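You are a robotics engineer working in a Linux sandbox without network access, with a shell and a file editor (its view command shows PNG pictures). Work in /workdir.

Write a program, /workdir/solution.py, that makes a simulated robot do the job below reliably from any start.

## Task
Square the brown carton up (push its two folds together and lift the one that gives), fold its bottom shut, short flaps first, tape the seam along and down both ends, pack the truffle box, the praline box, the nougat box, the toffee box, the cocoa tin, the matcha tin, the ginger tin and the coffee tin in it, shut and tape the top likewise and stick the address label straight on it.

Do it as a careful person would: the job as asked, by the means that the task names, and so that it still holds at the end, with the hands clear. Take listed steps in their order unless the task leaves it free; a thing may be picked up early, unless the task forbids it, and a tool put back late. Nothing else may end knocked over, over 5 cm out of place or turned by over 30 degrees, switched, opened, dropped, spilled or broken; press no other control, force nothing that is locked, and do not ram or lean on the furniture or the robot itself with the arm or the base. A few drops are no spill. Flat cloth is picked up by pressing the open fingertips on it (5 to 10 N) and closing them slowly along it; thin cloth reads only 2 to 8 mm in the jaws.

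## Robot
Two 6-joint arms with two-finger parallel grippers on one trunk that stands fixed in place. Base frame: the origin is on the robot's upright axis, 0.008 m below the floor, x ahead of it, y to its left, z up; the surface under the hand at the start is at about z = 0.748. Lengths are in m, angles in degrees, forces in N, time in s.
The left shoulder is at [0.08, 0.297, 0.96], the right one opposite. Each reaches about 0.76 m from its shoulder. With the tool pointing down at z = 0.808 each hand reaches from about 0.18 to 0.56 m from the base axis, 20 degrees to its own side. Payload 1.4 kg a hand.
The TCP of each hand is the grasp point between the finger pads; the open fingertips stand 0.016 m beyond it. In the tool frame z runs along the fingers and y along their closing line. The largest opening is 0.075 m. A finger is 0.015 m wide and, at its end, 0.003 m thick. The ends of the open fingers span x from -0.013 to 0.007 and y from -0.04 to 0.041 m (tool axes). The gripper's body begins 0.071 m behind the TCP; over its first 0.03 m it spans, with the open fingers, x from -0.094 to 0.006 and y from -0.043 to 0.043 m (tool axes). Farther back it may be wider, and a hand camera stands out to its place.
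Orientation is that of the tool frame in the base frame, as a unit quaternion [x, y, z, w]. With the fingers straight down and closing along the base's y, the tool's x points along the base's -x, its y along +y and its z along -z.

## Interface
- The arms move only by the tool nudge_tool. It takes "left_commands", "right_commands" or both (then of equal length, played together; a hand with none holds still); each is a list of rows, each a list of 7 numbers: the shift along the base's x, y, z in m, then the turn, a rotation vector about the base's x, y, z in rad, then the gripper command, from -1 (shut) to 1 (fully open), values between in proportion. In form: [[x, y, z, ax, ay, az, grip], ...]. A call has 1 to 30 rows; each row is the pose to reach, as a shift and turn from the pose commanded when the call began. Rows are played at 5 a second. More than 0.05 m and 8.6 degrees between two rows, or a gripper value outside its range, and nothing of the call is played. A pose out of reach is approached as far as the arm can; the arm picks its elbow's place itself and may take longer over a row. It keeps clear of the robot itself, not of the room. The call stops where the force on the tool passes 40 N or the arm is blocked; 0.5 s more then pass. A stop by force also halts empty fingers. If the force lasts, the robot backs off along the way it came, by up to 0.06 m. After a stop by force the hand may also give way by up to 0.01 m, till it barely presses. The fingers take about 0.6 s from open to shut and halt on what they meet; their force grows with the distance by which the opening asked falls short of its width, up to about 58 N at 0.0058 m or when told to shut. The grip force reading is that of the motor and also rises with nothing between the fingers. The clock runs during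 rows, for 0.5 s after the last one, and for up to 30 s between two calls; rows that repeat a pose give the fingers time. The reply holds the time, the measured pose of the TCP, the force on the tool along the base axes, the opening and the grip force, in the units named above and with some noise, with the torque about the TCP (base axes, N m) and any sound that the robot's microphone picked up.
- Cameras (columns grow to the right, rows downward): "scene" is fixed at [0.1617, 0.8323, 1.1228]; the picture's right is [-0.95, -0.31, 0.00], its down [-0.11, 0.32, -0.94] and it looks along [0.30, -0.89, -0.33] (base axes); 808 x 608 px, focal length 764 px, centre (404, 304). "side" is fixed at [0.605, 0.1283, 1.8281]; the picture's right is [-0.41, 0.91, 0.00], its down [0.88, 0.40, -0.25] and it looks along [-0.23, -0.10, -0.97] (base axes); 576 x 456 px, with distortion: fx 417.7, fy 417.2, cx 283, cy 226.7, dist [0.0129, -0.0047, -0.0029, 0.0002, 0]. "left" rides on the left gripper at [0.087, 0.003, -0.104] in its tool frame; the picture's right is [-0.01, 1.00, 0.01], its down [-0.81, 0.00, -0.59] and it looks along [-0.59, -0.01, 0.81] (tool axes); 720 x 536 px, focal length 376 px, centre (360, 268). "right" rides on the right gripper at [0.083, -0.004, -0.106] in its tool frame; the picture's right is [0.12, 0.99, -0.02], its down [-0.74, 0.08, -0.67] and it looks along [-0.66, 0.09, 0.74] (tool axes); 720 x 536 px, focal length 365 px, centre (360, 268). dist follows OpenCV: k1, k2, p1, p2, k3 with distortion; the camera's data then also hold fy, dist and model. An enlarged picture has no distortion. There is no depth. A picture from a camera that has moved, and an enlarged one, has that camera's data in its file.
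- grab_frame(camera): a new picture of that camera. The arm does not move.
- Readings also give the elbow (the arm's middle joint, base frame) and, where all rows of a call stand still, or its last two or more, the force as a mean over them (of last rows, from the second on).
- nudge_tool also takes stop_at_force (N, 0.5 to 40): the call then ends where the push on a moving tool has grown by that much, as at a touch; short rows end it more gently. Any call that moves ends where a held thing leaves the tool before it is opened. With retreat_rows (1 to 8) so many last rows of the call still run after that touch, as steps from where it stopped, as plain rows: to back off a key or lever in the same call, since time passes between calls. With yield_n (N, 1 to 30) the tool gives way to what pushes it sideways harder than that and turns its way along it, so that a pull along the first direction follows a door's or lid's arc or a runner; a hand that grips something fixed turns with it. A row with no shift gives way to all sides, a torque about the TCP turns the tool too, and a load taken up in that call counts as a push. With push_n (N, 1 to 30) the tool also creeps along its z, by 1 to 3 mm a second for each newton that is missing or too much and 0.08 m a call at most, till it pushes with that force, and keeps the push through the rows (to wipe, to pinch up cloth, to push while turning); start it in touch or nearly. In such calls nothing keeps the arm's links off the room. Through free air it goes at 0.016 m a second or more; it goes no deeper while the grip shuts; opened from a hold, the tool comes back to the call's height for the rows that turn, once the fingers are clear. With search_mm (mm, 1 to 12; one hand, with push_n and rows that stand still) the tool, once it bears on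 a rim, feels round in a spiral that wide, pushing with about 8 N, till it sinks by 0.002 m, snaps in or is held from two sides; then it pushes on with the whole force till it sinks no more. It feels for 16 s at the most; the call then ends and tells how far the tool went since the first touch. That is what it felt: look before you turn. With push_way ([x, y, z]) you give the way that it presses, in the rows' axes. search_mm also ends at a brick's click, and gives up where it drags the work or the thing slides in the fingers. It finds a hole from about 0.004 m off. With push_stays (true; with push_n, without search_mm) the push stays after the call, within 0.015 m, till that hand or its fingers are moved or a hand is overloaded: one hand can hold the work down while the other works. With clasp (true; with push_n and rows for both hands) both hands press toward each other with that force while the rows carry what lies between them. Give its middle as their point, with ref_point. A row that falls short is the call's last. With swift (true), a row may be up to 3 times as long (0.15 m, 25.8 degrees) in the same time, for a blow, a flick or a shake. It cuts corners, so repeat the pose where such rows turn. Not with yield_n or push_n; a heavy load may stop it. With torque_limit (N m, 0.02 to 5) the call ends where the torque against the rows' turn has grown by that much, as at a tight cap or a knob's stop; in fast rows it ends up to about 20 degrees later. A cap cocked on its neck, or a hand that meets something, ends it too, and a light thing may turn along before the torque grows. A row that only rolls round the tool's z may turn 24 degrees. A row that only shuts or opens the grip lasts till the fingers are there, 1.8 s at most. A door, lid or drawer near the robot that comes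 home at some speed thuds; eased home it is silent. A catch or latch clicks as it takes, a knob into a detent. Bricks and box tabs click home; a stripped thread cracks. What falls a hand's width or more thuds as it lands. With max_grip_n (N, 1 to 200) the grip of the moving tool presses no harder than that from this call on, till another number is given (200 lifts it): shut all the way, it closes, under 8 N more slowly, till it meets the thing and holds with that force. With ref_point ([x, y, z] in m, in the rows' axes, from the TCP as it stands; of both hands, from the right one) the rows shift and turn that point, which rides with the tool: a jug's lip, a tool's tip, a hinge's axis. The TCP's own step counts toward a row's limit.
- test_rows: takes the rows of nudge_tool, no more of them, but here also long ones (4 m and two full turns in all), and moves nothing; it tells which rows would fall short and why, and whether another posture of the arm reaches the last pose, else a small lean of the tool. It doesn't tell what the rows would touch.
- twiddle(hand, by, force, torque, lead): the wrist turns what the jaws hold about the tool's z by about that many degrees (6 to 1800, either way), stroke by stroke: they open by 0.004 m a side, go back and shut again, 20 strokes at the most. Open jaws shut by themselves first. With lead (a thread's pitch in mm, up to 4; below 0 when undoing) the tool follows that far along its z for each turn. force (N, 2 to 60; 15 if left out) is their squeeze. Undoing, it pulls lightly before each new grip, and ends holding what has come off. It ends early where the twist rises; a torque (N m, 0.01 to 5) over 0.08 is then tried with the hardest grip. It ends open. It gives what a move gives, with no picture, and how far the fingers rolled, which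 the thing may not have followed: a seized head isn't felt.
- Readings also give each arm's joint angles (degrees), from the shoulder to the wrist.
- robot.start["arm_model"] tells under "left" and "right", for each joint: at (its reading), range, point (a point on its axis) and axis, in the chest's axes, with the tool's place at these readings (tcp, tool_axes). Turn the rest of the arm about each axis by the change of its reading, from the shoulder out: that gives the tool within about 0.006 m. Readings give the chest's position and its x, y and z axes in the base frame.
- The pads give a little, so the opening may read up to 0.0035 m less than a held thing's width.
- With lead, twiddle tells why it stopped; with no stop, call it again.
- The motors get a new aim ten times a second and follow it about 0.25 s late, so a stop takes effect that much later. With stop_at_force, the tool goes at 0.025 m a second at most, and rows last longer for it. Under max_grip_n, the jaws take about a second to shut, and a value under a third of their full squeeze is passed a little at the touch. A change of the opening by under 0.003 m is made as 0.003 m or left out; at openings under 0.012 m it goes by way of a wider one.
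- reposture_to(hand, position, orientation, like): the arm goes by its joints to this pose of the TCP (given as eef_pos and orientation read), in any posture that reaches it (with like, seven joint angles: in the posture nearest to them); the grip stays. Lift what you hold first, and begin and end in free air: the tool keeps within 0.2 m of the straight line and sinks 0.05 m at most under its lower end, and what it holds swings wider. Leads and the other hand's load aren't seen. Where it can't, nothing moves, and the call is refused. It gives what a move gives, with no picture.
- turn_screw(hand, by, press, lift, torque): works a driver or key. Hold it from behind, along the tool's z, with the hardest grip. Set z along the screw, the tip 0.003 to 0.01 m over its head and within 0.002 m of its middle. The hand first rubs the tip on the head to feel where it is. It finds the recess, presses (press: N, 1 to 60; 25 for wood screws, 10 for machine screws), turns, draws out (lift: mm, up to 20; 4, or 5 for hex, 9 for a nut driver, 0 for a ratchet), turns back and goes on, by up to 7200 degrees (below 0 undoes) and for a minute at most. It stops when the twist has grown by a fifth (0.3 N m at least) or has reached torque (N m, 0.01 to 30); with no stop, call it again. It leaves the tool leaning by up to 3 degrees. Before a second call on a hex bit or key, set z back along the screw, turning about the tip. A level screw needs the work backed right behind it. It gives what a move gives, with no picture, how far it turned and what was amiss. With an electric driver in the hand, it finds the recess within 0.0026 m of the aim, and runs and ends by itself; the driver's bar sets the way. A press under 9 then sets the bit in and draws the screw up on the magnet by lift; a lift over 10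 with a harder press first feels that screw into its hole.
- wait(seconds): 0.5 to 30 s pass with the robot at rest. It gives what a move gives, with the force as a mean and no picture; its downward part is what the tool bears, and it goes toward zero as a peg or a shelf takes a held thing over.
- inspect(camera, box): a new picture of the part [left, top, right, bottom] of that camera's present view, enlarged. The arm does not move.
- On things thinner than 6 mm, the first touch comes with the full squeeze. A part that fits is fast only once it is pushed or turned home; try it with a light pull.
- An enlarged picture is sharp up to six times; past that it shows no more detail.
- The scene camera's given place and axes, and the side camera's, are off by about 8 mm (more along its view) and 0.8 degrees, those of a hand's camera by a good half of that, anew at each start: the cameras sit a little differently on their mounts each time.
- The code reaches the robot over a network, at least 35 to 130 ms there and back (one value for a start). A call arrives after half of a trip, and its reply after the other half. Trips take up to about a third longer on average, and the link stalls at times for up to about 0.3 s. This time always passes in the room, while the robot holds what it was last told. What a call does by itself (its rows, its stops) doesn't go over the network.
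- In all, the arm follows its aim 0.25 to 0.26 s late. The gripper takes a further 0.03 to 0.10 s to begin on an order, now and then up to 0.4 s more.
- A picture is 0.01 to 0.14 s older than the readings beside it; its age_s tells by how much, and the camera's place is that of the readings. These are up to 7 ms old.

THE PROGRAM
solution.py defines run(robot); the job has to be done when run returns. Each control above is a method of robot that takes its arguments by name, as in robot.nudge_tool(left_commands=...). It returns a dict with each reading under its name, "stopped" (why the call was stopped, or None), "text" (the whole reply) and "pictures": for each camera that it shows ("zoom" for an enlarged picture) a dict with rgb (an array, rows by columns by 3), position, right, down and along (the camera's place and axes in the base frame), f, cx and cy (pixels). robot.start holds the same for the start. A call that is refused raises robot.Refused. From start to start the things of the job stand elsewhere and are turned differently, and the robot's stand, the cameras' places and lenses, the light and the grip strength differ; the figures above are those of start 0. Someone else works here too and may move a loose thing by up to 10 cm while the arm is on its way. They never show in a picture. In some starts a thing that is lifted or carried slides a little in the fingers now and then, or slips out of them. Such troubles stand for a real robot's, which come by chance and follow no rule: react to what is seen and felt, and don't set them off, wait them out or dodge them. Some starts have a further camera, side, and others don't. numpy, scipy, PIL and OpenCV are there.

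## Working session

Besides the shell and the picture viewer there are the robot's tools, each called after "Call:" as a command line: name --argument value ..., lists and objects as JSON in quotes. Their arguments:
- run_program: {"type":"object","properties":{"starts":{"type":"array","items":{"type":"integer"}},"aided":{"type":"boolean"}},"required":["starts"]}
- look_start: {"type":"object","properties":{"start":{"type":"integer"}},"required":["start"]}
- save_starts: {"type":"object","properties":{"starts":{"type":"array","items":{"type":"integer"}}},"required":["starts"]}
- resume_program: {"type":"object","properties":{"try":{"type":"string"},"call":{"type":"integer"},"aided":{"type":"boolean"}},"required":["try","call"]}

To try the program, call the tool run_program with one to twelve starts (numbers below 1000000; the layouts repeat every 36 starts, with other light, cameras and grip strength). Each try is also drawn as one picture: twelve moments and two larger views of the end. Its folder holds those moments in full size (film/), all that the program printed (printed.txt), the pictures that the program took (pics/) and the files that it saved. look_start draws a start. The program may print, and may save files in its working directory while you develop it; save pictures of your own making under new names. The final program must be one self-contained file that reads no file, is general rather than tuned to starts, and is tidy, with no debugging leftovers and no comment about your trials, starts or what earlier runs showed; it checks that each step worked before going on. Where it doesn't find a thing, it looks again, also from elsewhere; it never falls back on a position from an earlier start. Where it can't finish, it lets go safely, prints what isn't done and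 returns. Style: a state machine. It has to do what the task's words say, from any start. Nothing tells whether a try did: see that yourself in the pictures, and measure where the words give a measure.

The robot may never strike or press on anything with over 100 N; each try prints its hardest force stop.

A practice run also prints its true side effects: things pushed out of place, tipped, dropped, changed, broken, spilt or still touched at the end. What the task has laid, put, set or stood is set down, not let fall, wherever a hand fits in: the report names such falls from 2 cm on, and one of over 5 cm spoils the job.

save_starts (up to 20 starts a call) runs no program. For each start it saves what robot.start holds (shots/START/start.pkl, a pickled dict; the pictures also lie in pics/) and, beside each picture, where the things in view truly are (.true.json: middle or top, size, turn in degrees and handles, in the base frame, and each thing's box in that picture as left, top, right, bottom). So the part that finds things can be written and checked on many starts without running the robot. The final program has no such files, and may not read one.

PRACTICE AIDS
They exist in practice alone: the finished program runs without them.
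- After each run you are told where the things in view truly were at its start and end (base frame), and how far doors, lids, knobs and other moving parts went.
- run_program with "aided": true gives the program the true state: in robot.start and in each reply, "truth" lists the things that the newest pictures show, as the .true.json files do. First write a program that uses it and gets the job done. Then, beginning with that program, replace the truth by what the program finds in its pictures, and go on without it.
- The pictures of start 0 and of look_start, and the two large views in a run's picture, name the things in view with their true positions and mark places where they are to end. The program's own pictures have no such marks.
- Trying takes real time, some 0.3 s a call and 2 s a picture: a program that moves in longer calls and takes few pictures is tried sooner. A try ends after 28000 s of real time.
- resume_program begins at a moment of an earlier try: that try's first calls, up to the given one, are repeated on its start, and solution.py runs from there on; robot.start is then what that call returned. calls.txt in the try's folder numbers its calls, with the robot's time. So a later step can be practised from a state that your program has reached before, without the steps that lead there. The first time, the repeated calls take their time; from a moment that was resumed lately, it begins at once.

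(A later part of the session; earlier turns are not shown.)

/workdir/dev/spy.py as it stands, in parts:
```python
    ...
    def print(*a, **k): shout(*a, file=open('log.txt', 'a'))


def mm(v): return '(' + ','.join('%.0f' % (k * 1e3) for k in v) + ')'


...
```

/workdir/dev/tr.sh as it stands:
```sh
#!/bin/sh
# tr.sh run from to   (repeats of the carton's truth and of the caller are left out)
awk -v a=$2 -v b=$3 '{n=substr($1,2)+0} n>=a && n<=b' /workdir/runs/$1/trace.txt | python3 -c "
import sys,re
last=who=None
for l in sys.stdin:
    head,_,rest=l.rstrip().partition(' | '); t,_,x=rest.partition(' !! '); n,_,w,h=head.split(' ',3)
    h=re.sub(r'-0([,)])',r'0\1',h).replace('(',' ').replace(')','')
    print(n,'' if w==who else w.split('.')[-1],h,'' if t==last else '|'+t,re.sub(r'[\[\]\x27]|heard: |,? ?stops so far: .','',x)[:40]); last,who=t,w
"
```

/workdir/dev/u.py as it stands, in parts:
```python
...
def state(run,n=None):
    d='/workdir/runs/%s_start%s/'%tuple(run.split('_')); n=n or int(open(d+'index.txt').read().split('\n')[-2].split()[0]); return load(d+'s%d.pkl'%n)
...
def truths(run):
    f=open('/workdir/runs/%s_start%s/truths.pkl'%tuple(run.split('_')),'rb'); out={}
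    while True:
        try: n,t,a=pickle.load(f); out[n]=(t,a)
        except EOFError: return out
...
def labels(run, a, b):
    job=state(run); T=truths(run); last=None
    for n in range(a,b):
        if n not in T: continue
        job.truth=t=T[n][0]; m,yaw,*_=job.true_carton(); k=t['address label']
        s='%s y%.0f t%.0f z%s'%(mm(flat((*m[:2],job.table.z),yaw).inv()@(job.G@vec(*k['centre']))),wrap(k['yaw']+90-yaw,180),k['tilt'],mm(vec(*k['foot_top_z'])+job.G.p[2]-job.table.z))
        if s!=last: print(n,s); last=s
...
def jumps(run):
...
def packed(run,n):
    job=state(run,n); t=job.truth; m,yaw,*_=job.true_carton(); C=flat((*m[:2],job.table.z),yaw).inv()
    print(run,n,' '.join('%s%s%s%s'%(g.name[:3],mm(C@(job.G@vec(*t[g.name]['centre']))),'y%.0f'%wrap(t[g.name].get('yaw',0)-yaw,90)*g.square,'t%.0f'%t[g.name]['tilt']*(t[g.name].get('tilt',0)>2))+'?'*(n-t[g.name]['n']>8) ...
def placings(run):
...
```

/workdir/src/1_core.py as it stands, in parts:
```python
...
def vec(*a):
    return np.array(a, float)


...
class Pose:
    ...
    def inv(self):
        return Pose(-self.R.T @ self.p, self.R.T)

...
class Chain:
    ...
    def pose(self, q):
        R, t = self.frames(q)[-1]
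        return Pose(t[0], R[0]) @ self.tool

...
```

```bash
cd /workdir; dev/tr.sh 090_start50 72 90; grep -v 'not found' runs/090_start50/log.txt | sed -n 3,14p; echo ----46; dev/tr.sh 090_start46 270 312; dev/q <<'E'
from u import *
for r in ('090_46','090_50'): jumps(r)
E
```

```text
#72 release l 354,442,16 e -1,-1,-2 F 0,1,0 w63 |T(360,-119,7) y-95 t0 c2 f-0/0/0/0? 
#73 back_off l 355,443,83 e -1,1,-5 F -1,0,-2 w63  
#74 travel r 429,-386,74 e 1,-1,3 F 0,-1,0 w45  
#75 settle r 428,-385,71 e 0,0,-1 F 0,0,0 w45  
#77 grasp r 430,-384,11 e 0,0,0 F 0,0,1 w45  
#78 jaws r 429,-384,11 e 0,1,0 F -3,0,1 w22  
#79 back_off r 422,-383,60 e -3,1,-5 F -1,0,-5 w22  
#80 travel r 497,-558,59 e 0,1,2 F -4,3,-4 w22  
#81 settle r 498,-560,58 e 1,0,1 F -2,0,-4 w22  
#82 lower r 500,-567,31 e 3,-8,12 F 0,0,0 w22  
#83  r 492,-560,49 e -4,-1,-8 F 5,-2,-5 w22  
#84 draw_back l 356,443,83 e 1,1,1 F 0,0,1 w75 r 492,-560,50 e 0,1,1 F -3,2,-4 w22  
#85  l 344,437,230 e 0,0,-3 F -1,0,-2 w75  
#86  r 493,-560,156 e 1,0,3 F -7,4,-6 w22  
#87 travel l 327,83,196 e 0,2,0 F -1,1,0 w75  
#90 travel l 339,180,77 e 2,0,2 F 1,0,0 w66  
  places ['(430,-130)-46', '(385,-25)-120', '(475,-130)-44']
  #47 coffee tin off (1,-6) 0
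  #61 ginger tin off (-3,-13) 0
prepare: something lies where the tape gun is to go
= prepare -> draw_back #83 128s cpu20
= draw_back -> take_stock #86 137s cpu20
  #89 see 1.23 (358,-121,6) y-95 LY c2 f0/-0/-1/-3 | T(360,-119,7) y-95 t0 c2 f-0/0/0/0
= take_stock -> prepare #89 140s cpu21
  places ['(430,-130)-46', '(415,35)-120', '(475,-130)-44']
  #92 truffle box off (6,-6) 0
  #105 cocoa tin off (1,-8) 0
= prepare -> prepare #115 183s cpu22
----46
#270 bend l 454,-107,247 e -4,-3,-3 F 0,1,9 w0 |T(427,-146,132) y-39 t90 c88 f92/88/46/29? 
#271  l 451,-113,244 e -1,-1,2 F -2,3,6 w0 |T(428,-147,132) y-38 t90 c88 f92/88/46/34? 
#272  l 452,-123,244 e 5,-5,11 F 0,2,6 w0 |T(429,-150,132) y-39 t90 c88 f92/89/46/36? 
#273  l 444,-133,223 e -1,-13,12 F -1,0,6 w0 |T(431,-152,132) y-39 t90 c88 f92/89/46/57? 
#274  l 444,-129,188 e -2,-9,-9 F 2,-3,3 w0 |T(439,-138,132) y-39 t90 c88 f92/89/46/84? 
#275  l 445,-119,179 e 0,1,-5 F 0,-4,5 w0 |T(441,-129,132) y-39 t90 c88 f92/90/46/90? 
#276  l 446,-117,280 e 0,3,5 F 1,0,0 w0 |T(442,-131,132) y-39 t90 c88 f92/89/46/46? 
#277 travel l 348,63,291 e 1,2,1 F 4,-1,3 w74 r 332,-238,291 e 0,-2,-2 F 1,-1,1 w75 |T(442,-133,132) y-39 t90 c88 f92/89/46/46? 
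#281 travel r 394,-666,71 e 0,3,1 F -1,3,-1 w45  
#282 settle r 394,-669,70 e 1,0,0 F 0,2,0 w45  
#284 grasp r 394,-670,14 e 1,-1,3 F 0,0,1 w45  
#285 settle r 394,-670,9 e 0,-1,-2 F 1,0,0 w45  
#286 jaws r 394,-669,9 e 0,-1,-2 F -1,3,1 w22  
#287 back_off r 388,-670,56 e -1,0,-9 F -1,4,-5 w22  
#289 travel r 634,-256,301 e 0,-1,-2 F -4,2,-7 w22  
#290 travel l 389,-85,268 e 1,3,4 F -1,3,-3 w74  
#291 settle l 387,-88,265 e -1,-1,1 F -2,3,-2 w74  
#294 shut_flaps l 379,-82,177 e -2,0,-7 F 1,-2,14 w50 |T(442,-133,132) y-39 t90 c88 f92/90/90/89? 
#297 float_roller r 549,-219,121 e 1,0,-2 F 3,-2,-3 w22 l 379,-82,177 e -2,0,-7 F 2,-1,14 w50  
#298 press_roller r 540,-213,119 e -4,3,-4 F 4,-2,-5 w22 l 380,-81,178 e -1,1,-6 F -2,2,12 w50 |T(442,-132,132) y-39 t90 c88 f92/90/90/89? 
#299  r 539,-213,141 e -5,3,2 F 0,-2,-6 w22 l 380,-81,178 e -1,1,-6 F -2,3,12 w50 |T(442,-132,132) y-38 t90 c88 f92/90/90/89? 
#300  r 539,-213,157 e -5,3,1 F -4,-1,-9 w22 l 380,-81,178 e -1,1,-6 F -2,3,12 w50  
#301  r 538,-214,175 e -6,2,2 F 0,-2,-6 w22 l 380,-81,178 e -1,1,-6 F -2,3,13 w50  
#302 draw_back l 390,-89,196 e 4,-2,14 F -1,0,4 w70 r 608,-242,348 e 3,-2,-2 F 5,-3,-1 w22 |T(443,-133,132) y-38 t90 c88 f92/90/77/76? 
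#303  l 381,-79,255 e 1,1,5 F -3,5,-4 w70 |T(442,-132,132) y-39 t90 c88 f92/89/53/52? 
#304  r 604,-241,392 e -2,-1,5 F 0,1,-4 w22  
#305 travel l 362,68,264 e 1,-1,1 F 0,0,0 w75  
#309 travel r 393,-669,58 e 0,0,2 F -1,2,-4 w22  
#310 settle r 393,-669,56 e 0,-1,0 F 0,-3,-4 w22  
#311 lower r 400,-674,31 e 7,-6,13 F 0,-1,-2 w22  
#312  r 394,-667,49 e 1,2,-7 F -1,0,-5 w22  
090_46 42 45 grasp.travel cocoa tin moved (52,-5,0) hand at 178->92
090_46 83 84 put_down.travel ginger tin slid (-9,-5,4)
090_46 98 99 put_down.travel red tape gun slid (1,7,4)
090_46 287 288 None red tape gun slid (6,3,5)
090_46 308 309 put_down.travel red tape gun slid (-6,0,3)
090_46 310 311 put_down.lower red tape gun moved (6,-5,-24) hand at 50->49
090_46 311 312 put_down.lower red tape gun moved (-5,7,17) hand at 49->50
090_46 320 321 put_down.lower red tape gun moved (5,-3,-22) hand at 51->50
090_46 321 322 put_down.lower red tape gun moved (-4,6,19) hand at 50->50
090_46 331 332 put_down.lower red tape gun moved (7,-4,-23) hand at 51->50
090_46 332 333 put_down.lower red tape gun moved (-6,9,17) hand at 50->50
090_46 343 344 put_down.lower red tape gun moved (6,-3,-23) hand at 51->50
090_46 344 345 put_down.lower red tape gun moved (-4,6,19) hand at 50->52
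090_46 355 356 put_down.lower red tape gun moved (4,-5,-20) hand at 51->50
090_50 51 52 put_down.travel coffee tin slid (8,4,-4)
090_50 67 68 put_down.travel ginger tin slid (5,-6,-18)
090_50 70 71 put_down.lower ginger tin moved (-7,-4,-12) hand at 11->10
090_50 79 80 put_down.travel red tape gun slid (4,-1,8)
090_50 81 82 put_down.lower red tape gun moved (2,-6,-24) hand at 65->64
090_50 82 83 put_down.lower red tape gun moved (-8,6,14) hand at 64->65
090_50 109 110 put_down.travel cocoa tin slid (8,-5,-5)
```

```bash
cd /workdir; cat src/4_things.py
```

```text
# ---------------------------------------------------------------- the things on the table

class Table:
    """The table top, with its frame at the near left corner."""
    WIDTH = 1.275

    def __init__(self, views, height):
        dark, w = votes(views, DARK, height), self.WIDTH
        edges = [np.vstack([line((-d, 0), (-d, -w)), line((0, d), (.25, d)), line((0, -w - d), (.25, -w - d))]) for d in (.01, -.01)]
        place, yaw, self.score = seek([(dark, edges[0], 1), (dark, edges[1], -1)], range(-15, 16))
        self.z, self.pose = height, flat(place + Z * height, yaw)

    def inside(self, points):
        """How far points lie within the edges."""
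        x, y, _ = np.moveaxis(self.pose.inv() @ points, -1, 0)
        return np.minimum(x, np.minimum(-y, y + self.WIDTH))

    def blocks(self, sunk=0):
        return [Block(self.pose @ Pose((.4, -self.WIDTH / 2, -.1 - sunk)), (.41, self.WIDTH / 2 + .01, .1))]


class Thing:
    """Something that stands upright, with its frame at its foot."""
    SURE, TURN = .65, 4

    def __init__(self, name):
        self.name, self.pose, self.dropped = name, None, False

    def find(self, views, height, allowed):
        """Seek it all over the allowed part of the table."""
        place, yaw, score = seek(self.probes(lambda colour, z: votes(views, colour, height + z)), self.YAWS, allowed)
        return score > self.SURE and self.refine(views, flat(place + Z * height, yaw))

    def refine(self, views, guess):
        """Measure it near a guess. Tells how well the pictures bear it out: 0 if it is not there."""
        fit = Fit(lambda x: self.solids(flat(x[:3], x[3])), [*guess.p, guess.yaw], (.01, .01, .0015, self.TURN), views, step=6)
        there = fit.share > .33 and fit.count > 12
        if there:
            self.pose = flat(fit.x[:3], fit.x[3])
        return fit.share * there

    def balls(self, pose):
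        return np.column_stack([pose @ self.BALLS[:, :3], self.BALLS[:, 3]])


class Good(Thing):
    """A box or tin to be packed. If it has fallen on its side, its lid faces along x."""
    HEIGHT, WEIGHT, WIDTHS, BALANCE, BALLS = .0365, .4, (.03, .068), vec(0, 0, .018), np.array([(0, 0, .018, .028)])
    OUTLINE, ON_SIDE, TURN, SURE = oblong(-.023, .023, -.023, .023), Pose((-HEIGHT / 2, 0, .0232), rot(Y, 90)), 15, .5

    def __init__(self, name, colour, lying=False):
        super().__init__(name)
        self.colour, self.packed, self.lying = colour, False, lying

    @property
    def square(self):
        return self.lying or isinstance(self, Box)

    def body(self, pose):
        return pose @ self.ON_SIDE if self.lying else pose

    def probes(self, votes_at):
        top = votes_at(self.colour, self.HEIGHT - .004)
        return [(votes_at(self.colour, .015), filled(self.OUTLINE * .7), .7), (top, border(self.OUTLINE * .8), .5),
                (top, border(self.OUTLINE * 1.35), -.5), (top, disc(0, 0, .05), -.3)]

    def find(self, views, height, allowed):
        """One that was dropped is also sought lying."""
        self.lying = False
        best = super().find(views, height, allowed)
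        if self.dropped:
            place, turn, score = seek(Good.probes(self, lambda colour, z: votes(views, colour, height + z)), Box.YAWS, allowed)
            for lying, yaw in [(False, turn)] + [(True, turn + more) for more in (0, 45, 90, 135)] if score > .4 else ():
                trial = type(self)(self.name, self.colour, lying)
                merit = trial.refine(views, flat(place + Z * height, yaw)) - .06 * lying
                if merit > best:
                    best, self.pose, self.lying = merit, trial.pose, lying
            if self.lying and self.printed(views, -1) > self.printed(views, 1):
                self.pose = self.pose @ flat((0, 0, 0), 180)
        return best

    def printed(self, views, end):
        """Above 0 if an end of the lying good is seen to bear print, as its lid does; below 0 if it is seen to be plain."""
        points, normal = self.body(self.pose) @ np.insert(filled(disc(0, 0, .013)), 2, self.HEIGHT * (end > 0), 1), self.pose.R[:, 0] * end
        seen = [view for view in views if unit(view.pose.p - points[0]) @ normal > .4 and view.shows(points, view.project(points)).all()]
        return sum(np.clip(view.colours(view.project(points)).std(0).max() / .08, 0, 2) - 1 for view in seen)


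class Box(Good):
    YAWS = range(0, 90, 10)

    def solids(self, pose):
        return [Solid(self.body(pose), self.OUTLINE, 0, .036, self.colour)]

    def blocks(self):
        return [Block(self.body(self.pose) @ Pose(Z * .018), (.023, .023, .018))]


class Tin(Good):
    YAWS, SURE = (0,), .65

    def probes(self, votes_at):
        lid, body = votes_at(CREAM, self.HEIGHT), votes_at(self.colour, self.HEIGHT - .007)
        return [(lid, filled(disc(0, 0, .012)), .6), (lid, disc(0, 0, .028), -.4), (body, disc(0, 0, .021), .7),
                (votes_at(self.colour, .012), disc(0, 0, .01), .3), (body, disc(0, 0, .045), -.7)]

    def solids(self, pose):
        body = Solid(self.body(pose), disc(0, 0, .0233), 0, .037, self.colour)
        return [body] if self.lying else [body, Solid(pose, disc(0, 0, .018, 16), .037, .0372, CREAM)]

    def blocks(self):
        return [Block(self.body(self.pose) @ flat(Z * .0185, yaw), (.0215, .0125, .0185)) for yaw in (0, 60, 120)]


def all_goods():
    return [Box('truffle box', Colour((148, 188), (.33, 2))), Box('praline box', Colour((200, 235), (.4, 2))),
            Box('nougat box', Colour((315, 357), (.3, .8))), Box('toffee box', Colour((16, 37), (.6, 2))),
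            Tin('cocoa tin', RED), Tin('matcha tin', Colour((62, 105), (.38, 2))),
            Tin('ginger tin', Colour((32, 54), (.55, 2))), Tin('coffee tin', Colour(light=(-1, .36)))]


class Gun(Thing):
    """The tape gun, lying on its side: x runs from the handle to the nose."""
    YAWS, WIDTHS = range(-180, 180, 5), (.012, .03)
    ROLLER, ROLLER_RADIUS, BALANCE, WEIGHT = vec(.1422, -.052, .03), .0115, vec(.015, 0, .029), 4.4
    HANDLE, ROLL, HUB = oblong(-.153, -.024, -.0272, -.0078), disc(.036, .0095, .0537, 28), disc(.036, .0095, .0373, 24)
    BALLS = np.array([(*p, .029, .028) for p in disc(.038, .009, .028, 8)]
                     + [(.1422, -.052, z, .0115) for z in (.012, .029, .044)]
                     + [(x, y, z, r) for x, y, r in ((.122, -.036, .012), (.1, -.04, .014)) for z in (.014, .041)]
                     + [(x, -.0175, .027, .014) for x in np.linspace(-.141, -.03, 6)])

    def probes(self, votes_at):
        red, amber, handle = votes_at(RED, .052), votes_at(AMBER, .045), votes_at(RED, .03)
        return [(red, filled(disc(.036, .0095, .03)), .5), (amber, disc(.036, .0095, .047), .5),
                (handle, line((-.145, -.0175), (-.03, -.0175)), .7)]

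    def solids(self, pose):
        return [Solid(pose, self.ROLL, .003, .052, AMBER), Solid(pose, self.HUB, .052, .0525, RED),
                Solid(pose, self.HANDLE, .0125, .043, RED), Solid(pose, oblong(.08, .154, -.064, -.02), 0, .056)]

    def blocks(self):
        return [Block(self.pose @ flat((.036, .0095, .027), yaw), (.05, .029, .027)) for yaw in (0, 60, 120)] + [
            Block(self.pose @ Pose((.118, -.04, .027)), (.036, .024, .027)),
            Block(self.pose @ Pose((-.085, -.0175, .022)), (.069, .011, .022))]


class Feeder(Thing):
    """The label feeder. Its frame lies under the middle of the label, x away from the label's free end."""
    YAWS, HEIGHT = range(-180, 180, 5), .075

    def probes(self, votes_at):
        white, navy = votes_at(WHITE, self.HEIGHT), votes_at(NAVY, self.HEIGHT - .005)
        rim = [line((0, .047), (.075, .047)), line((.075, .047), (.075, -.047)), line((.075, -.047), (0, -.047))]
        return [(white, filled(oblong(-.045, .025, -.028, .028)), .6), (white, border(oblong(-.06, .04, -.042, .042)), -.4),
                (navy, np.vstack(rim), .6)]

    def solids(self, pose):
        return Label('').solids(pose + Z * self.HEIGHT) + [Solid(pose, oblong(-.025, .092, -.06, .06), 0, self.HEIGHT - .002, DARK)]

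    def blocks(self):
        return [Block(self.pose @ Pose((.033, 0, .037)), (.059, .06, .037))]


class Label(Thing):
    """The address label. Its balls are the room that it takes as it hangs from the jaws."""
    WEIGHT, WIDTHS, BALANCE, TURN = 0, (-1, .005), vec(0, 0, 0), 8
    BALLS = np.array([(x, y, z, .014) for x, z in ((0, -.005), (.035, -.02)) for y in (-.02, .02)])

    def solids(self, pose):
        return [Solid(pose, oblong(-.05, .031, -.0325, .0325), 0, .0003, WHITE)]


class Card(Thing):
    """The instruction card that leans behind the work, with its frame in the middle of its lower edge."""
    YAWS, SURE = range(-40, 41, 2), .5

    def probes(self, votes_at):
        cream = votes_at(CREAM, 0)
        ends = [line((.01, side * .235), (.01, side * .26)) for side in (1, -1)]
        return [(cream, filled(oblong(.01, .04, -.21, .21)), 1), (cream, line((-.012, -.22), (-.012, .22)), -.5),
                (cream, np.vstack(ends), -.3)]

    def solids(self, pose):
        return [Solid(pose @ Pose(R=rot(Y, -60)), oblong(0, .3, -.21, .21), 0, .001, CREAM)]

    def blocks(self):
        return [Block(self.pose @ Pose(R=rot(Y, -60)) @ Pose((.15, 0, -.08)), (.155, .215, .082))]
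```

```bash
cd /workdir; dev/q <<'E'
from u import *
def hist(run,name,a,b,i):
    job=state(run); T=truths(run)
    for n in range(a,b):
        if n in T and T[n][0][name]['n']==n:
            t,A=T[n]; v=t[name]; H=job.arms[i].chain.pose(A[i][0]); print(run,n,name[:6],mm(H.inv()@(job.G@vec(*v['centre']))),'yaw',v.get('yaw'),'tilt',v.get('tilt'),mm(vec(*v['foot_top_z'])+job.G.p[2]-job.table.z),'hand',mm(H.p-Z*job.table.z),np.round(H.R[:,2],2))
hist('090_46','red tape gun',94,104,1); hist('090_46','red tape gun',285,312,1); hist('090_50','red tape gun',77,84,1); hist('090_50','ginger tin',64,73,0); hist('090_50','coffee tin',49,57,0)
print(truths('090_46')[290][0]['red tape gun'])
import os
print(sorted(int(f[:-5]) for f in os.listdir('/workdir/runs/090_46/v'.replace('_46','_start46')) if f[-5]=='r'))
print(sorted(int(f[:-5]) for f in os.listdir('/workdir/runs/090_start50/v') if f[-5]=='r'))
E
ls runs/090_start46/pics | head -5;  ls runs/090_start46/pics | wc -l; cat runs/090_start46/printed.txt | head
```

```text
090_46 95 red ta (-56,17,20) yaw -29.0 tilt 0 (0,58) hand (384,-281,27) [ 0.31 -0.17 -0.94]
090_46 96 red ta (-60,18,17) yaw -29.0 tilt 0 (0,58) hand (381,-281,24) [ 0.3  -0.17 -0.94]
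090_46 97 red ta (-61,17,17) yaw -29.0 tilt 0 (0,59) hand (381,-280,24) [ 0.3  -0.17 -0.94]
090_46 98 red ta (-61,15,18) yaw -29.0 tilt 1 (49,112) hand (377,-277,78) [ 0.29 -0.17 -0.94]
090_46 99 red ta (-59,22,22) yaw 20.0 tilt 0 (45,103) hand (373,-681,75) [ 0.32  0.11 -0.94]
090_46 100 red ta (-58,21,21) yaw 20.0 tilt 0 (40,100) hand (373,-679,70) [ 0.32  0.11 -0.94]
090_46 101 red ta (-58,21,21) yaw 20.0 tilt 0 (6,66) hand (374,-679,36) [ 0.32  0.11 -0.94]
090_46 102 red ta (-58,22,21) yaw 20.0 tilt 1 (1,63) hand (373,-678,32) [ 0.32  0.12 -0.94]
090_46 103 red ta (-59,21,20) yaw 20.0 tilt 1 (-1,61) hand (372,-677,29) [ 0.32  0.13 -0.94]
090_46 285 red ta (41,-23,11) yaw 20.0 tilt 0 (0,58) hand (391,-671,25) [ 0.32  0.11 -0.94]
090_46 286 red ta (41,-22,10) yaw 20.0 tilt 0 (0,58) hand (391,-670,25) [ 0.32  0.11 -0.94]
090_46 287 red ta (41,-22,12) yaw 19.0 tilt 1 (44,106) hand (386,-671,72) [ 0.32  0.12 -0.94]
090_46 288 red ta (47,-19,16) yaw 122.0 tilt 86 (55,389) hand (624,-352,274) [ 0.7   0.54 -0.47]
090_46 289 red ta (45,-17,16) yaw 106.0 tilt 97 (88,417) hand (624,-269,303) [ 0.54  0.77 -0.34]
090_46 290 red ta (45,-17,16) yaw 106.0 tilt 97 (88,417) hand (624,-270,303) [ 0.54  0.77 -0.34]
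090_46 291 red ta (45,-17,16) yaw 106.0 tilt 97 (88,417) hand (624,-270,303) [ 0.54  0.77 -0.34]
090_46 294 red ta (45,-17,16) yaw 106.0 tilt 97 (88,418) hand (624,-270,303) [ 0.54  0.77 -0.34]
090_46 297 red ta (46,-17,16) yaw 106.0 tilt 97 (83,413) hand (604,-258,299) [ 0.54  0.78 -0.33]
090_46 298 red ta (44,-19,16) yaw 106.0 tilt 97 (82,412) hand (597,-253,296) [ 0.53  0.78 -0.33]
090_46 299 red ta (45,-20,15) yaw 106.0 tilt 97 (104,433) hand (596,-253,318) [ 0.53  0.78 -0.34]
090_46 300 red ta (44,-20,15) yaw 107.0 tilt 97 (119,449) hand (597,-253,333) [ 0.53  0.78 -0.34]
090_46 301 red ta (45,-20,15) yaw 107.0 tilt 97 (138,467) hand (596,-253,352) [ 0.53  0.77 -0.34]
090_46 302 red ta (45,-18,16) yaw 106.0 tilt 97 (135,465) hand (598,-255,351) [ 0.54  0.77 -0.34]
090_46 303 red ta (45,-18,17) yaw 106.0 tilt 97 (135,465) hand (598,-255,350) [ 0.54  0.77 -0.34]
090_46 304 red ta (45,-18,16) yaw 105.0 tilt 97 (179,508) hand (594,-254,394) [ 0.55  0.77 -0.34]
090_46 305 red ta (45,-18,16) yaw 105.0 tilt 97 (179,508) hand (594,-254,394) [ 0.55  0.77 -0.34]
090_46 308 red ta (45,-20,18) yaw 95.0 tilt 51 (66,287) hand (518,-534,204) [ 0.64  0.31 -0.7 ]
090_46 309 red ta (40,-20,21) yaw 19.0 tilt 7 (20,116) hand (391,-670,74) [ 0.33  0.12 -0.94]
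090_46 310 red ta (40,-20,21) yaw 19.0 tilt 7 (18,114) hand (391,-670,72) [ 0.33  0.12 -0.94]
090_46 311 red ta (40,-20,20) yaw 19.0 tilt 6 (-2,87) hand (397,-675,47) [ 0.36  0.1  -0.93]
090_50 77 red ta (-61,16,18) yaw -18.0 tilt 0 (0,58) hand (422,-382,25) [ 0.33 -0.11 -0.94]
090_50 78 red ta (-61,17,18) yaw -18.0 tilt 0 (0,59) hand (421,-381,25) [ 0.33 -0.11 -0.94]
090_50 79 red ta (-61,17,19) yaw -18.0 tilt 1 (43,108) hand (414,-380,74) [ 0.31 -0.11 -0.94]
090_50 80 red ta (-57,16,26) yaw -106.0 tilt 7 (20,116) hand (499,-550,73) [-0.1  -0.33 -0.94]
090_50 81 red ta (-57,17,26) yaw -108.0 tilt 7 (19,114) hand (501,-552,72) [-0.11 -0.33 -0.94]
090_50 82 red ta (-57,17,26) yaw -108.0 tilt 5 (0,86) hand (502,-558,45) [-0.1  -0.36 -0.93]
090_50 83 red ta (-56,17,27) yaw -108.0 tilt 6 (10,103) hand (495,-553,63) [-0.13 -0.33 -0.93]
090_50 64 ginger (-4,12,10) yaw -101.0 tilt 0 (0,37) hand (576,-23,24) [ 0.64 -0.01 -0.77]
090_50 65 ginger (-3,12,12) yaw -101.0 tilt 0 (0,37) hand (576,-23,26) [ 0.64 -0.01 -0.77]
090_50 66 ginger (-2,12,12) yaw -101.0 tilt 0 (0,37) hand (576,-23,27) [ 0.64 -0.02 -0.77]
090_50 67 ginger (-2,13,12) yaw -102.0 tilt 0 (54,91) hand (570,-23,81) [ 0.64 -0.02 -0.76]
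090_50 68 ginger (3,7,-5) yaw -75.0 tilt 1 (61,99) hand (345,438,78) [ 0.58  0.27 -0.77]
090_50 69 ginger (3,7,-6) yaw -75.0 tilt 1 (21,59) hand (345,438,37) [ 0.59  0.27 -0.77]
090_50 70 ginger (3,9,-7) yaw -75.0 tilt 1 (19,57) hand (345,438,34) [ 0.58  0.27 -0.77]
090_50 71 ginger (3,7,-7) yaw -75.0 tilt 0 (8,45) hand (338,435,23) [ 0.56  0.26 -0.78]
090_50 72 ginger (12,12,-1) yaw -75.0 tilt 0 (0,37) hand (343,437,26) [ 0.58  0.27 -0.77]
090_50 49 coffee (-5,4,16) yaw 52.0 tilt 0 (0,37) hand (464,119,35) [ 0.  0. -1.]
090_50 50 coffee (-4,5,13) yaw 51.0 tilt 1 (1,38) hand (462,119,33) [-0.01  0.01 -1.  ]
090_50 51 coffee (-5,5,15) yaw 51.0 tilt 1 (49,87) hand (461,119,83) [-0.01  0.01 -1.  ]
090_50 52 coffee (4,9,11) yaw 44.0 tilt 0 (54,92) hand (395,273,84) [-0.  0. -1.]
090_50 53 coffee (4,9,11) yaw 44.0 tilt 0 (55,93) hand (391,273,85) [-0.  0. -1.]
090_50 54 coffee (4,9,10) yaw 44.0 tilt 1 (17,55) hand (392,273,46) [ 0.01  0.   -1.  ]
090_50 55 coffee (4,8,10) yaw 44.0 tilt 0 (13,51) hand (393,274,42) [ 0. -0. -1.]
090_50 56 coffee (4,9,11) yaw 44.0 tilt 0 (4,41) hand (390,273,32) [-0.01  0.   -1.  ]
{'name': 'red tape gun', 'centre': [0.635, -0.279, 1.0], 'size': [0.307, 0.125, 0.058], 'yaw': 106.0, 'tilt': 97, 'foot_top_z': [0.835, 1.164], 'handles': [[0.628, -0.288, 1.094]], 'n': 290}
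[3, 6, 9, 12, 15, 18, 22, 25, 28, 31, 34, 38, 41, 44, 59, 94, 108, 113, 128, 133, 145, 150, 162, 167, 184, 189, 206, 211, 223, 227, 239, 244, 259, 264, 279, 283]
[3, 6, 9, 12, 15, 18, 22, 25, 28, 31, 34, 38, 41, 44, 76, 119, 121, 124, 127, 130, 141, 143, 146, 149, 152, 163, 165, 168, 171, 174, 185, 187, 190, 193, 196, 207, 209, 212, 215, 218]
000_left.json
000_left.png
000_right.json
000_right.png
000_scene.json
232
done 2 {('prepare', 0, 0): 1, ('tape', 2, 0): 1, ('check_tape', 2, 0): 5} 357
```

```bash
cd /workdir; dev/q <<'E'
from u import *
jumps('090_51')
for r in (39,43,51,52,53):
    placings('090_%d'%r)
packed('090_51',806)
E
dev/tr.sh 090_start51 583 596; dev/tr.sh 090_start51 845 894;
```

```text
090_51 51 52 put_down.travel nougat box slid (9,-2,1)
090_51 65 66 put_down.travel red tape gun slid (-4,-2,4)
090_51 296 297 None red tape gun slid (-4,-1,-4)
090_51 323 324 roll_tape.float_roller red tape gun slid (5,2,2)
090_51 338 339 None red tape gun slid (-1,-1,5)
090_51 339 340 put_down.travel red tape gun slid (4,-0,4)
090_51 360 361 put_down.travel praline box slid (7,-7,-5)
090_51 446 447 shift_good.drag_good matcha tin moved (-75,10,0) hand at 28->61
090_51 458 459 put_down.travel matcha tin slid (-0,-6,-1)
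090_51 463 464 put_down.lower matcha tin moved (-6,2,-12) hand at 3->3
090_51 520 521 enter.travel praline box slid (-8,4,-2)
090_51 537 538 stow.shove praline box moved (30,-19,0) hand at 43->34
090_51 567 568 stow.shove toffee box moved (-28,16,0) hand at 53->38
090_51 580 581 enter.travel nougat box slid (-7,-11,-2)
090_51 597 598 put_down.travel nougat box slid (8,6,0)
090_51 617 618 enter.travel nougat box slid (-7,-7,0)
090_51 633 634 stow.shove nougat box moved (34,-18,0) hand at 38->31
090_51 658 659 enter.travel truffle box slid (-7,-9,-0)
090_51 675 676 stow.shove truffle box moved (-32,20,-1) hand at 53->41
090_51 689 690 enter.travel ginger tin slid (-9,4,-0)
090_51 716 717 enter.travel coffee tin slid (-8,-9,-0)
090_51 742 743 None matcha tin slid (4,-8,-3)
090_51 743 744 enter.travel matcha tin slid (-7,-3,3)
090_51 754 755 stow.release matcha tin slid (1,2,5)
090_51 769 770 enter.travel cocoa tin slid (5,-1,-2)
090_51 781 782 stow.release cocoa tin slid (-1,2,6)
090_51 798 799 stand.carry_toward truffle box moved (68,-223,0) hand at 166->168
090_51 798 799 stand.carry_toward praline box moved (-15,-100,0) hand at 201->205
090_51 798 799 stand.carry_toward nougat box moved (52,-90,0) hand at 166->170
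090_51 798 799 stand.carry_toward toffee box moved (1,-231,0) hand at 200->204
090_51 798 799 stand.carry_toward ginger tin moved (-9,-166,0) hand at 194->198
090_51 798 799 stand.carry_toward coffee tin moved (69,-154,0) hand at 152->155
090_51 951 952 fold.bend truffle box moved (14,7,0) hand at 178->175
090_51 951 952 fold.bend nougat box moved (7,14,0) hand at 220->212
090_51 951 952 fold.bend coffee tin moved (12,11,0) hand at 194->188
090_51 1105 1106 fold.bend truffle box moved (12,6,0) hand at 176->175
090_51 1105 1106 fold.bend praline box moved (11,7,0) hand at 210->205
090_51 1105 1106 fold.bend nougat box moved (12,7,0) hand at 214->209
090_51 1105 1106 fold.bend toffee box moved (12,7,0) hand at 172->171
090_51 1105 1106 fold.bend ginger tin moved (11,6,0) hand at 183->180
090_51 1105 1106 fold.bend coffee tin moved (11,6,0) hand at 190->186
090_51 1122 1123 fold.bend truffle box moved (20,4,0) hand at 181->181
090_51 1122 1123 fold.bend praline box moved (19,4,0) hand at 208->206
090_51 1122 1123 fold.bend nougat box moved (20,4,0) hand at 220->218
090_51 1122 1123 fold.bend toffee box moved (20,3,0) hand at 168->168
090_51 1122 1123 fold.bend ginger tin moved (20,4,0) hand at 180->179
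090_51 1122 1123 fold.bend coffee tin moved (21,5,0) hand at 196->196
090_51 1126 1127 fold.bend praline box moved (-3,-3,16) hand at 161->152
090_51 1126 1127 fold.bend nougat box moved (-3,-3,16) hand at 181->169
090_51 1127 1128 fold.bend coffee tin moved (-14,-4,5) hand at 151->133
090_51 1128 1129 fold.bend ginger tin moved (2,5,-17) hand at 117->186
090_51 1128 1129 fold.bend coffee tin moved (2,6,-15) hand at 133->200
090_51 1139 1140 set_right.slide truffle box moved (-12,10,0) hand at 122->114
090_51 1139 1140 set_right.slide toffee box moved (-11,12,0) hand at 128->118
090_51 1139 1140 set_right.slide ginger tin moved (-9,9,0) hand at 116->139
090_51 1139 1140 set_right.slide coffee tin moved (-10,8,0) hand at 110->134
090_51 1154 1155 fold.bend truffle box moved (19,3,0) hand at 172->172
090_51 1154 1155 fold.bend praline box moved (16,3,0) hand at 207->205
090_51 1154 1155 fold.bend nougat box moved (17,5,0) hand at 212->211
090_51 1154 1155 fold.bend toffee box moved (18,2,0) hand at 167->167
090_51 1154 1155 fold.bend ginger tin moved (17,3,0) hand at 179->178
090_51 1154 1155 fold.bend coffee tin moved (18,4,0) hand at 181->180
090_51 1155 1156 fold.bend truffle box moved (12,5,0) hand at 172->171
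090_51 1155 1156 fold.bend nougat box moved (11,6,0) hand at 211->206
090_51 1155 1156 fold.bend ginger tin moved (11,5,0) hand at 178->175
090_51 1155 1156 fold.bend coffee tin moved (12,5,0) hand at 180->178
090_51 1159 1160 fold.bend praline box moved (-2,-2,12) hand at 161->157
090_51 1159 1160 fold.bend nougat box moved (-2,-2,12) hand at 174->166
090_51 1161 1162 fold.bend ginger tin moved (4,5,-16) hand at 120->185
090_51 1161 1162 fold.bend coffee tin moved (5,5,-15) hand at 123->192
090_51 1172 1173 set_right.slide truffle box moved (-33,25,0) hand at 121->112
090_51 1172 1173 set_right.slide praline box moved (-11,17,0) hand at 129->194
090_51 1172 1173 set_right.slide nougat box moved (-18,9,0) hand at 129->186
090_51 1172 1173 set_right.slide toffee box moved (-24,32,0) hand at 130->116
090_51 1172 1173 set_right.slide ginger tin moved (-19,25,0) hand at 117->147
090_51 1172 1173 set_right.slide coffee tin moved (-27,19,0) hand at 109->137
090_51 1256 1257 set_right.slide truffle box moved (16,-16,0) hand at 121->99
090_51 1256 1257 set_right.slide praline box moved (4,-12,-1) hand at 129->189
090_51 1256 1257 set_right.slide toffee box moved (13,-21,0) hand at 128->123
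090_51 1256 1257 set_right.slide ginger tin moved (9,-18,0) hand at 116->147
090_51 1256 1257 set_right.slide coffee tin moved (12,-13,-1) hand at 113->128
090_51 1271 1272 fold.bend truffle box moved (19,7,0) hand at 173->172
090_51 1271 1272 fold.bend praline box moved (13,8,0) hand at 207->205
090_51 1271 1272 fold.bend nougat box moved (15,10,0) hand at 213->210
090_51 1271 1272 fold.bend toffee box moved (18,5,0) hand at 168->168
090_51 1271 1272 fold.bend ginger tin moved (16,6,0) hand at 179->178
090_51 1271 1272 fold.bend coffee tin moved (18,8,0) hand at 181->180
090_39 -31:tip-27 cart+4 grip-3 =-24 | -31:tip-27 cart+4 grip+0 =-23 | +30:tip31 cart+5 grip+2 =30 | +30:tip29 cart+5 grip+4 =31 | -31:tip-27 cart+5 grip-4 =-25 | +30:tip30 cart+4 grip+2 =30
090_43 -31:tip-27 cart+1 grip-3 =-27 | -31:tip-27 cart+1 grip-3 =-23 | +30:tip31 cart+1 grip+8 =32 | +30:tip29 cart+1 grip+6 =32 | -31:tip-27 cart+1 grip-1 =-25 | +30:tip31 cart+1 grip+7 =30
090_51 -31:tip-27 cart+3 grip-6 =-27 | -31:tip-27 cart+3 grip-5 =-27 | +30:tip31 cart+3 grip+5 =33 | +30:tip29 cart+4 grip+6 =33 | -31:tip-27 cart+4 grip-9 =-29 | +30:tip29 cart+4 grip+8 =39
090_52 -31:tip-27 cart+3 grip-2 =-25 | -31:tip-27 cart+3 grip-5 =-28 | +30:tip28 cart-7 grip+1 =23 | +30:tip29 cart-1 grip+1 =22 | -31:tip-27 cart-1 grip-4 =-29 | +30:tip29 cart-1 grip+2 =25
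090_53 -31:tip-27 cart+0 grip-7 =-31 | -31:tip-27 cart+0 grip-2 =-28 | +30:tip29 cart-0 grip+3 =27 | +30:tip29 cart-0 grip+2 =25 | -31:tip-27 cart-0 grip-4 =-29 | +30:tip29 cart-0 grip+4 =29
090_51 806 tru(31,-56,24)y-1t7 pra(-26,55,24)y1t6 nou(30,57,25)y-2t8 tof(-26,-56,24)y0t7 coc(3,-41,60) mat(5,41,60) gin(-29,-1,25)t8 cof(39,1,25)
#586 thread l 456,8,224 e 0,0,0 F -2,2,-1 w45 |T(455,48,52) y-119 t90 c88 f1/-0/1/0? 
#587  l 457,6,172 e 0,-1,-3 F 2,-1,1 w45  
#588  l 458,6,128 e 1,-1,3 F 2,-2,1 w45  
#589  l 460,1,90 e 2,-7,14 F -3,3,3 w45 |T(455,48,52) y-119 t90 c88 f-1/-0/1/0? 
#590  l 471,-18,85 e 12,-27,36 F 0,0,10 w45 |T(456,48,52) y-118 t88 c88 f-6/-0/1/0? 
#591  l 451,22,74 e -7,15,-2 F 2,-1,0 w45 |T(454,48,52) y-118 t90 c88 f-6/-0/1/0? 
#592  l 453,18,120 e -5,11,-5 F 0,0,-1 w45 |T(454,48,52) y-118 t90 c88 f-1/-0/1/0? 
#593  l 454,13,167 e -3,5,-8 F 0,0,-1 w45  
#594  l 456,10,223 e -1,2,-1 F 7,-5,3 w45  
#595 draw_back l 457,8,221 e 2,-2,-3 F 1,-1,0 w45 r 283,-454,247 e 0,0,0 F -1,1,0 w75  
#596  l 457,8,239 e 1,-2,-3 F -5,4,-4 w45  
#845 bend r 448,-77,189 e 0,-2,-4 F -1,0,-2 w0 |T(483,-111,52) y-46 t90 c88 f69/69/-1/0 
#846 travel l 392,80,258 e 3,0,-4 F -4,0,-2 w75 r 335,-182,312 e 3,1,1 F 2,0,2 w75  
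#850 travel r 525,-211,155 e 0,0,5 F -5,0,-1 w75  
#851 settle r 524,-211,150 e 0,1,0 F -1,0,0 w75  
#855 crease r 522,-211,67 e -2,1,-3 F 0,-1,2 w75 |T(483,-111,52) y-46 t90 c88 f120/69/-1/0? 
#856  r 522,-213,67 e -8,5,-2 F -2,1,1 w50 |T(484,-113,52) y-46 t90 c88 f124/69/-1/0? 
#857  r 523,-214,68 e -7,3,-2 F 0,0,1 w36 |T(483,-110,52) y-46 t90 c88 f132/69/-1/0? 
#858  r 523,-214,68 e -7,3,-2 F 3,0,2 w36  
#859  r 523,-214,68 e -7,3,-2 F 3,0,3 w36  
#860  r 522,-210,141 e -2,1,-9 F -2,-1,0 w75 |T(483,-110,52) y-46 t90 c88 f78/69/-1/0? 
#861 travel l 386,85,256 e 3,-4,-6 F 2,-1,1 w75 r 321,-196,298 e 3,1,0 F 4,0,3 w75 |T(483,-110,52) y-46 t90 c88 f78/69/-1/0 
#865 travel r 384,-61,152 e 0,-1,2 F -6,-4,-1 w75 l 288,451,241 e 3,-4,-7 F 0,-1,-1 w75  
#866 settle r 384,-60,149 e 0,0,0 F -2,-2,0 w75  
#870 crease r 385,-60,71 e 2,0,1 F 0,0,4 w75 |T(483,-110,52) y-46 t90 c88 f78/119/-1/0 
#871  r 386,-60,70 e 8,-7,0 F 3,-1,1 w50 |T(478,-107,52) y-48 t90 c88 f78/121/-1/0 
#872  r 381,-56,69 e 4,-2,0 F 1,-1,1 w28 |T(479,-109,52) y-48 t90 c88 f78/139/-1/0 
#875  r 379,-54,69 e 2,0,0 F -1,-1,0 w11 |T(482,-113,52) y-48 t90 c88 f78/165/-1/0  stopped in row 1 (right hand): the held
#876  r 379,-54,69 e 2,0,0 F -1,-1,0 w11  
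#877  r 383,-61,142 e 0,0,-7 F -2,-2,-1 w75 |T(482,-113,52) y-48 t90 c88 f78/96/-1/0 
#878 travel l 387,88,256 e 3,-2,-6 F 0,0,0 w75 r 322,-196,297 e 3,0,0 F 2,0,2 w75  
#882 travel r 572,-136,144 e -3,1,1 F -9,1,0 w0  
#883 settle r 576,-138,143 e 2,-1,0 F -3,1,1 w0  
#884 keep_down r 568,-134,127 e 9,-4,28 F 6,-4,10 w0  
#885 settle r 568,-135,127 e 9,-5,28 F 5,-4,15 w0 |T(482,-113,52) y-48 t90 c88 f78/96/-2/0? 
#886  r 565,-134,124 e 7,-4,25 F 3,-6,19 w0  
#887 travel l 424,-161,194 e 0,0,0 F 4,-5,2 w0  out of reach left hand out of reach, app
#889 settle l 424,-160,194 e 0,0,0 F 1,1,0 w0  out of reach left hand out of reach, app
#894 draw_back l 425,-160,194 e 0,0,0 F 0,0,0 w20 r 573,-134,134 e -1,0,6 F -3,0,1 w20 |T(482,-113,52) y-48 t90 c88 f78/96/-1/0? 
```

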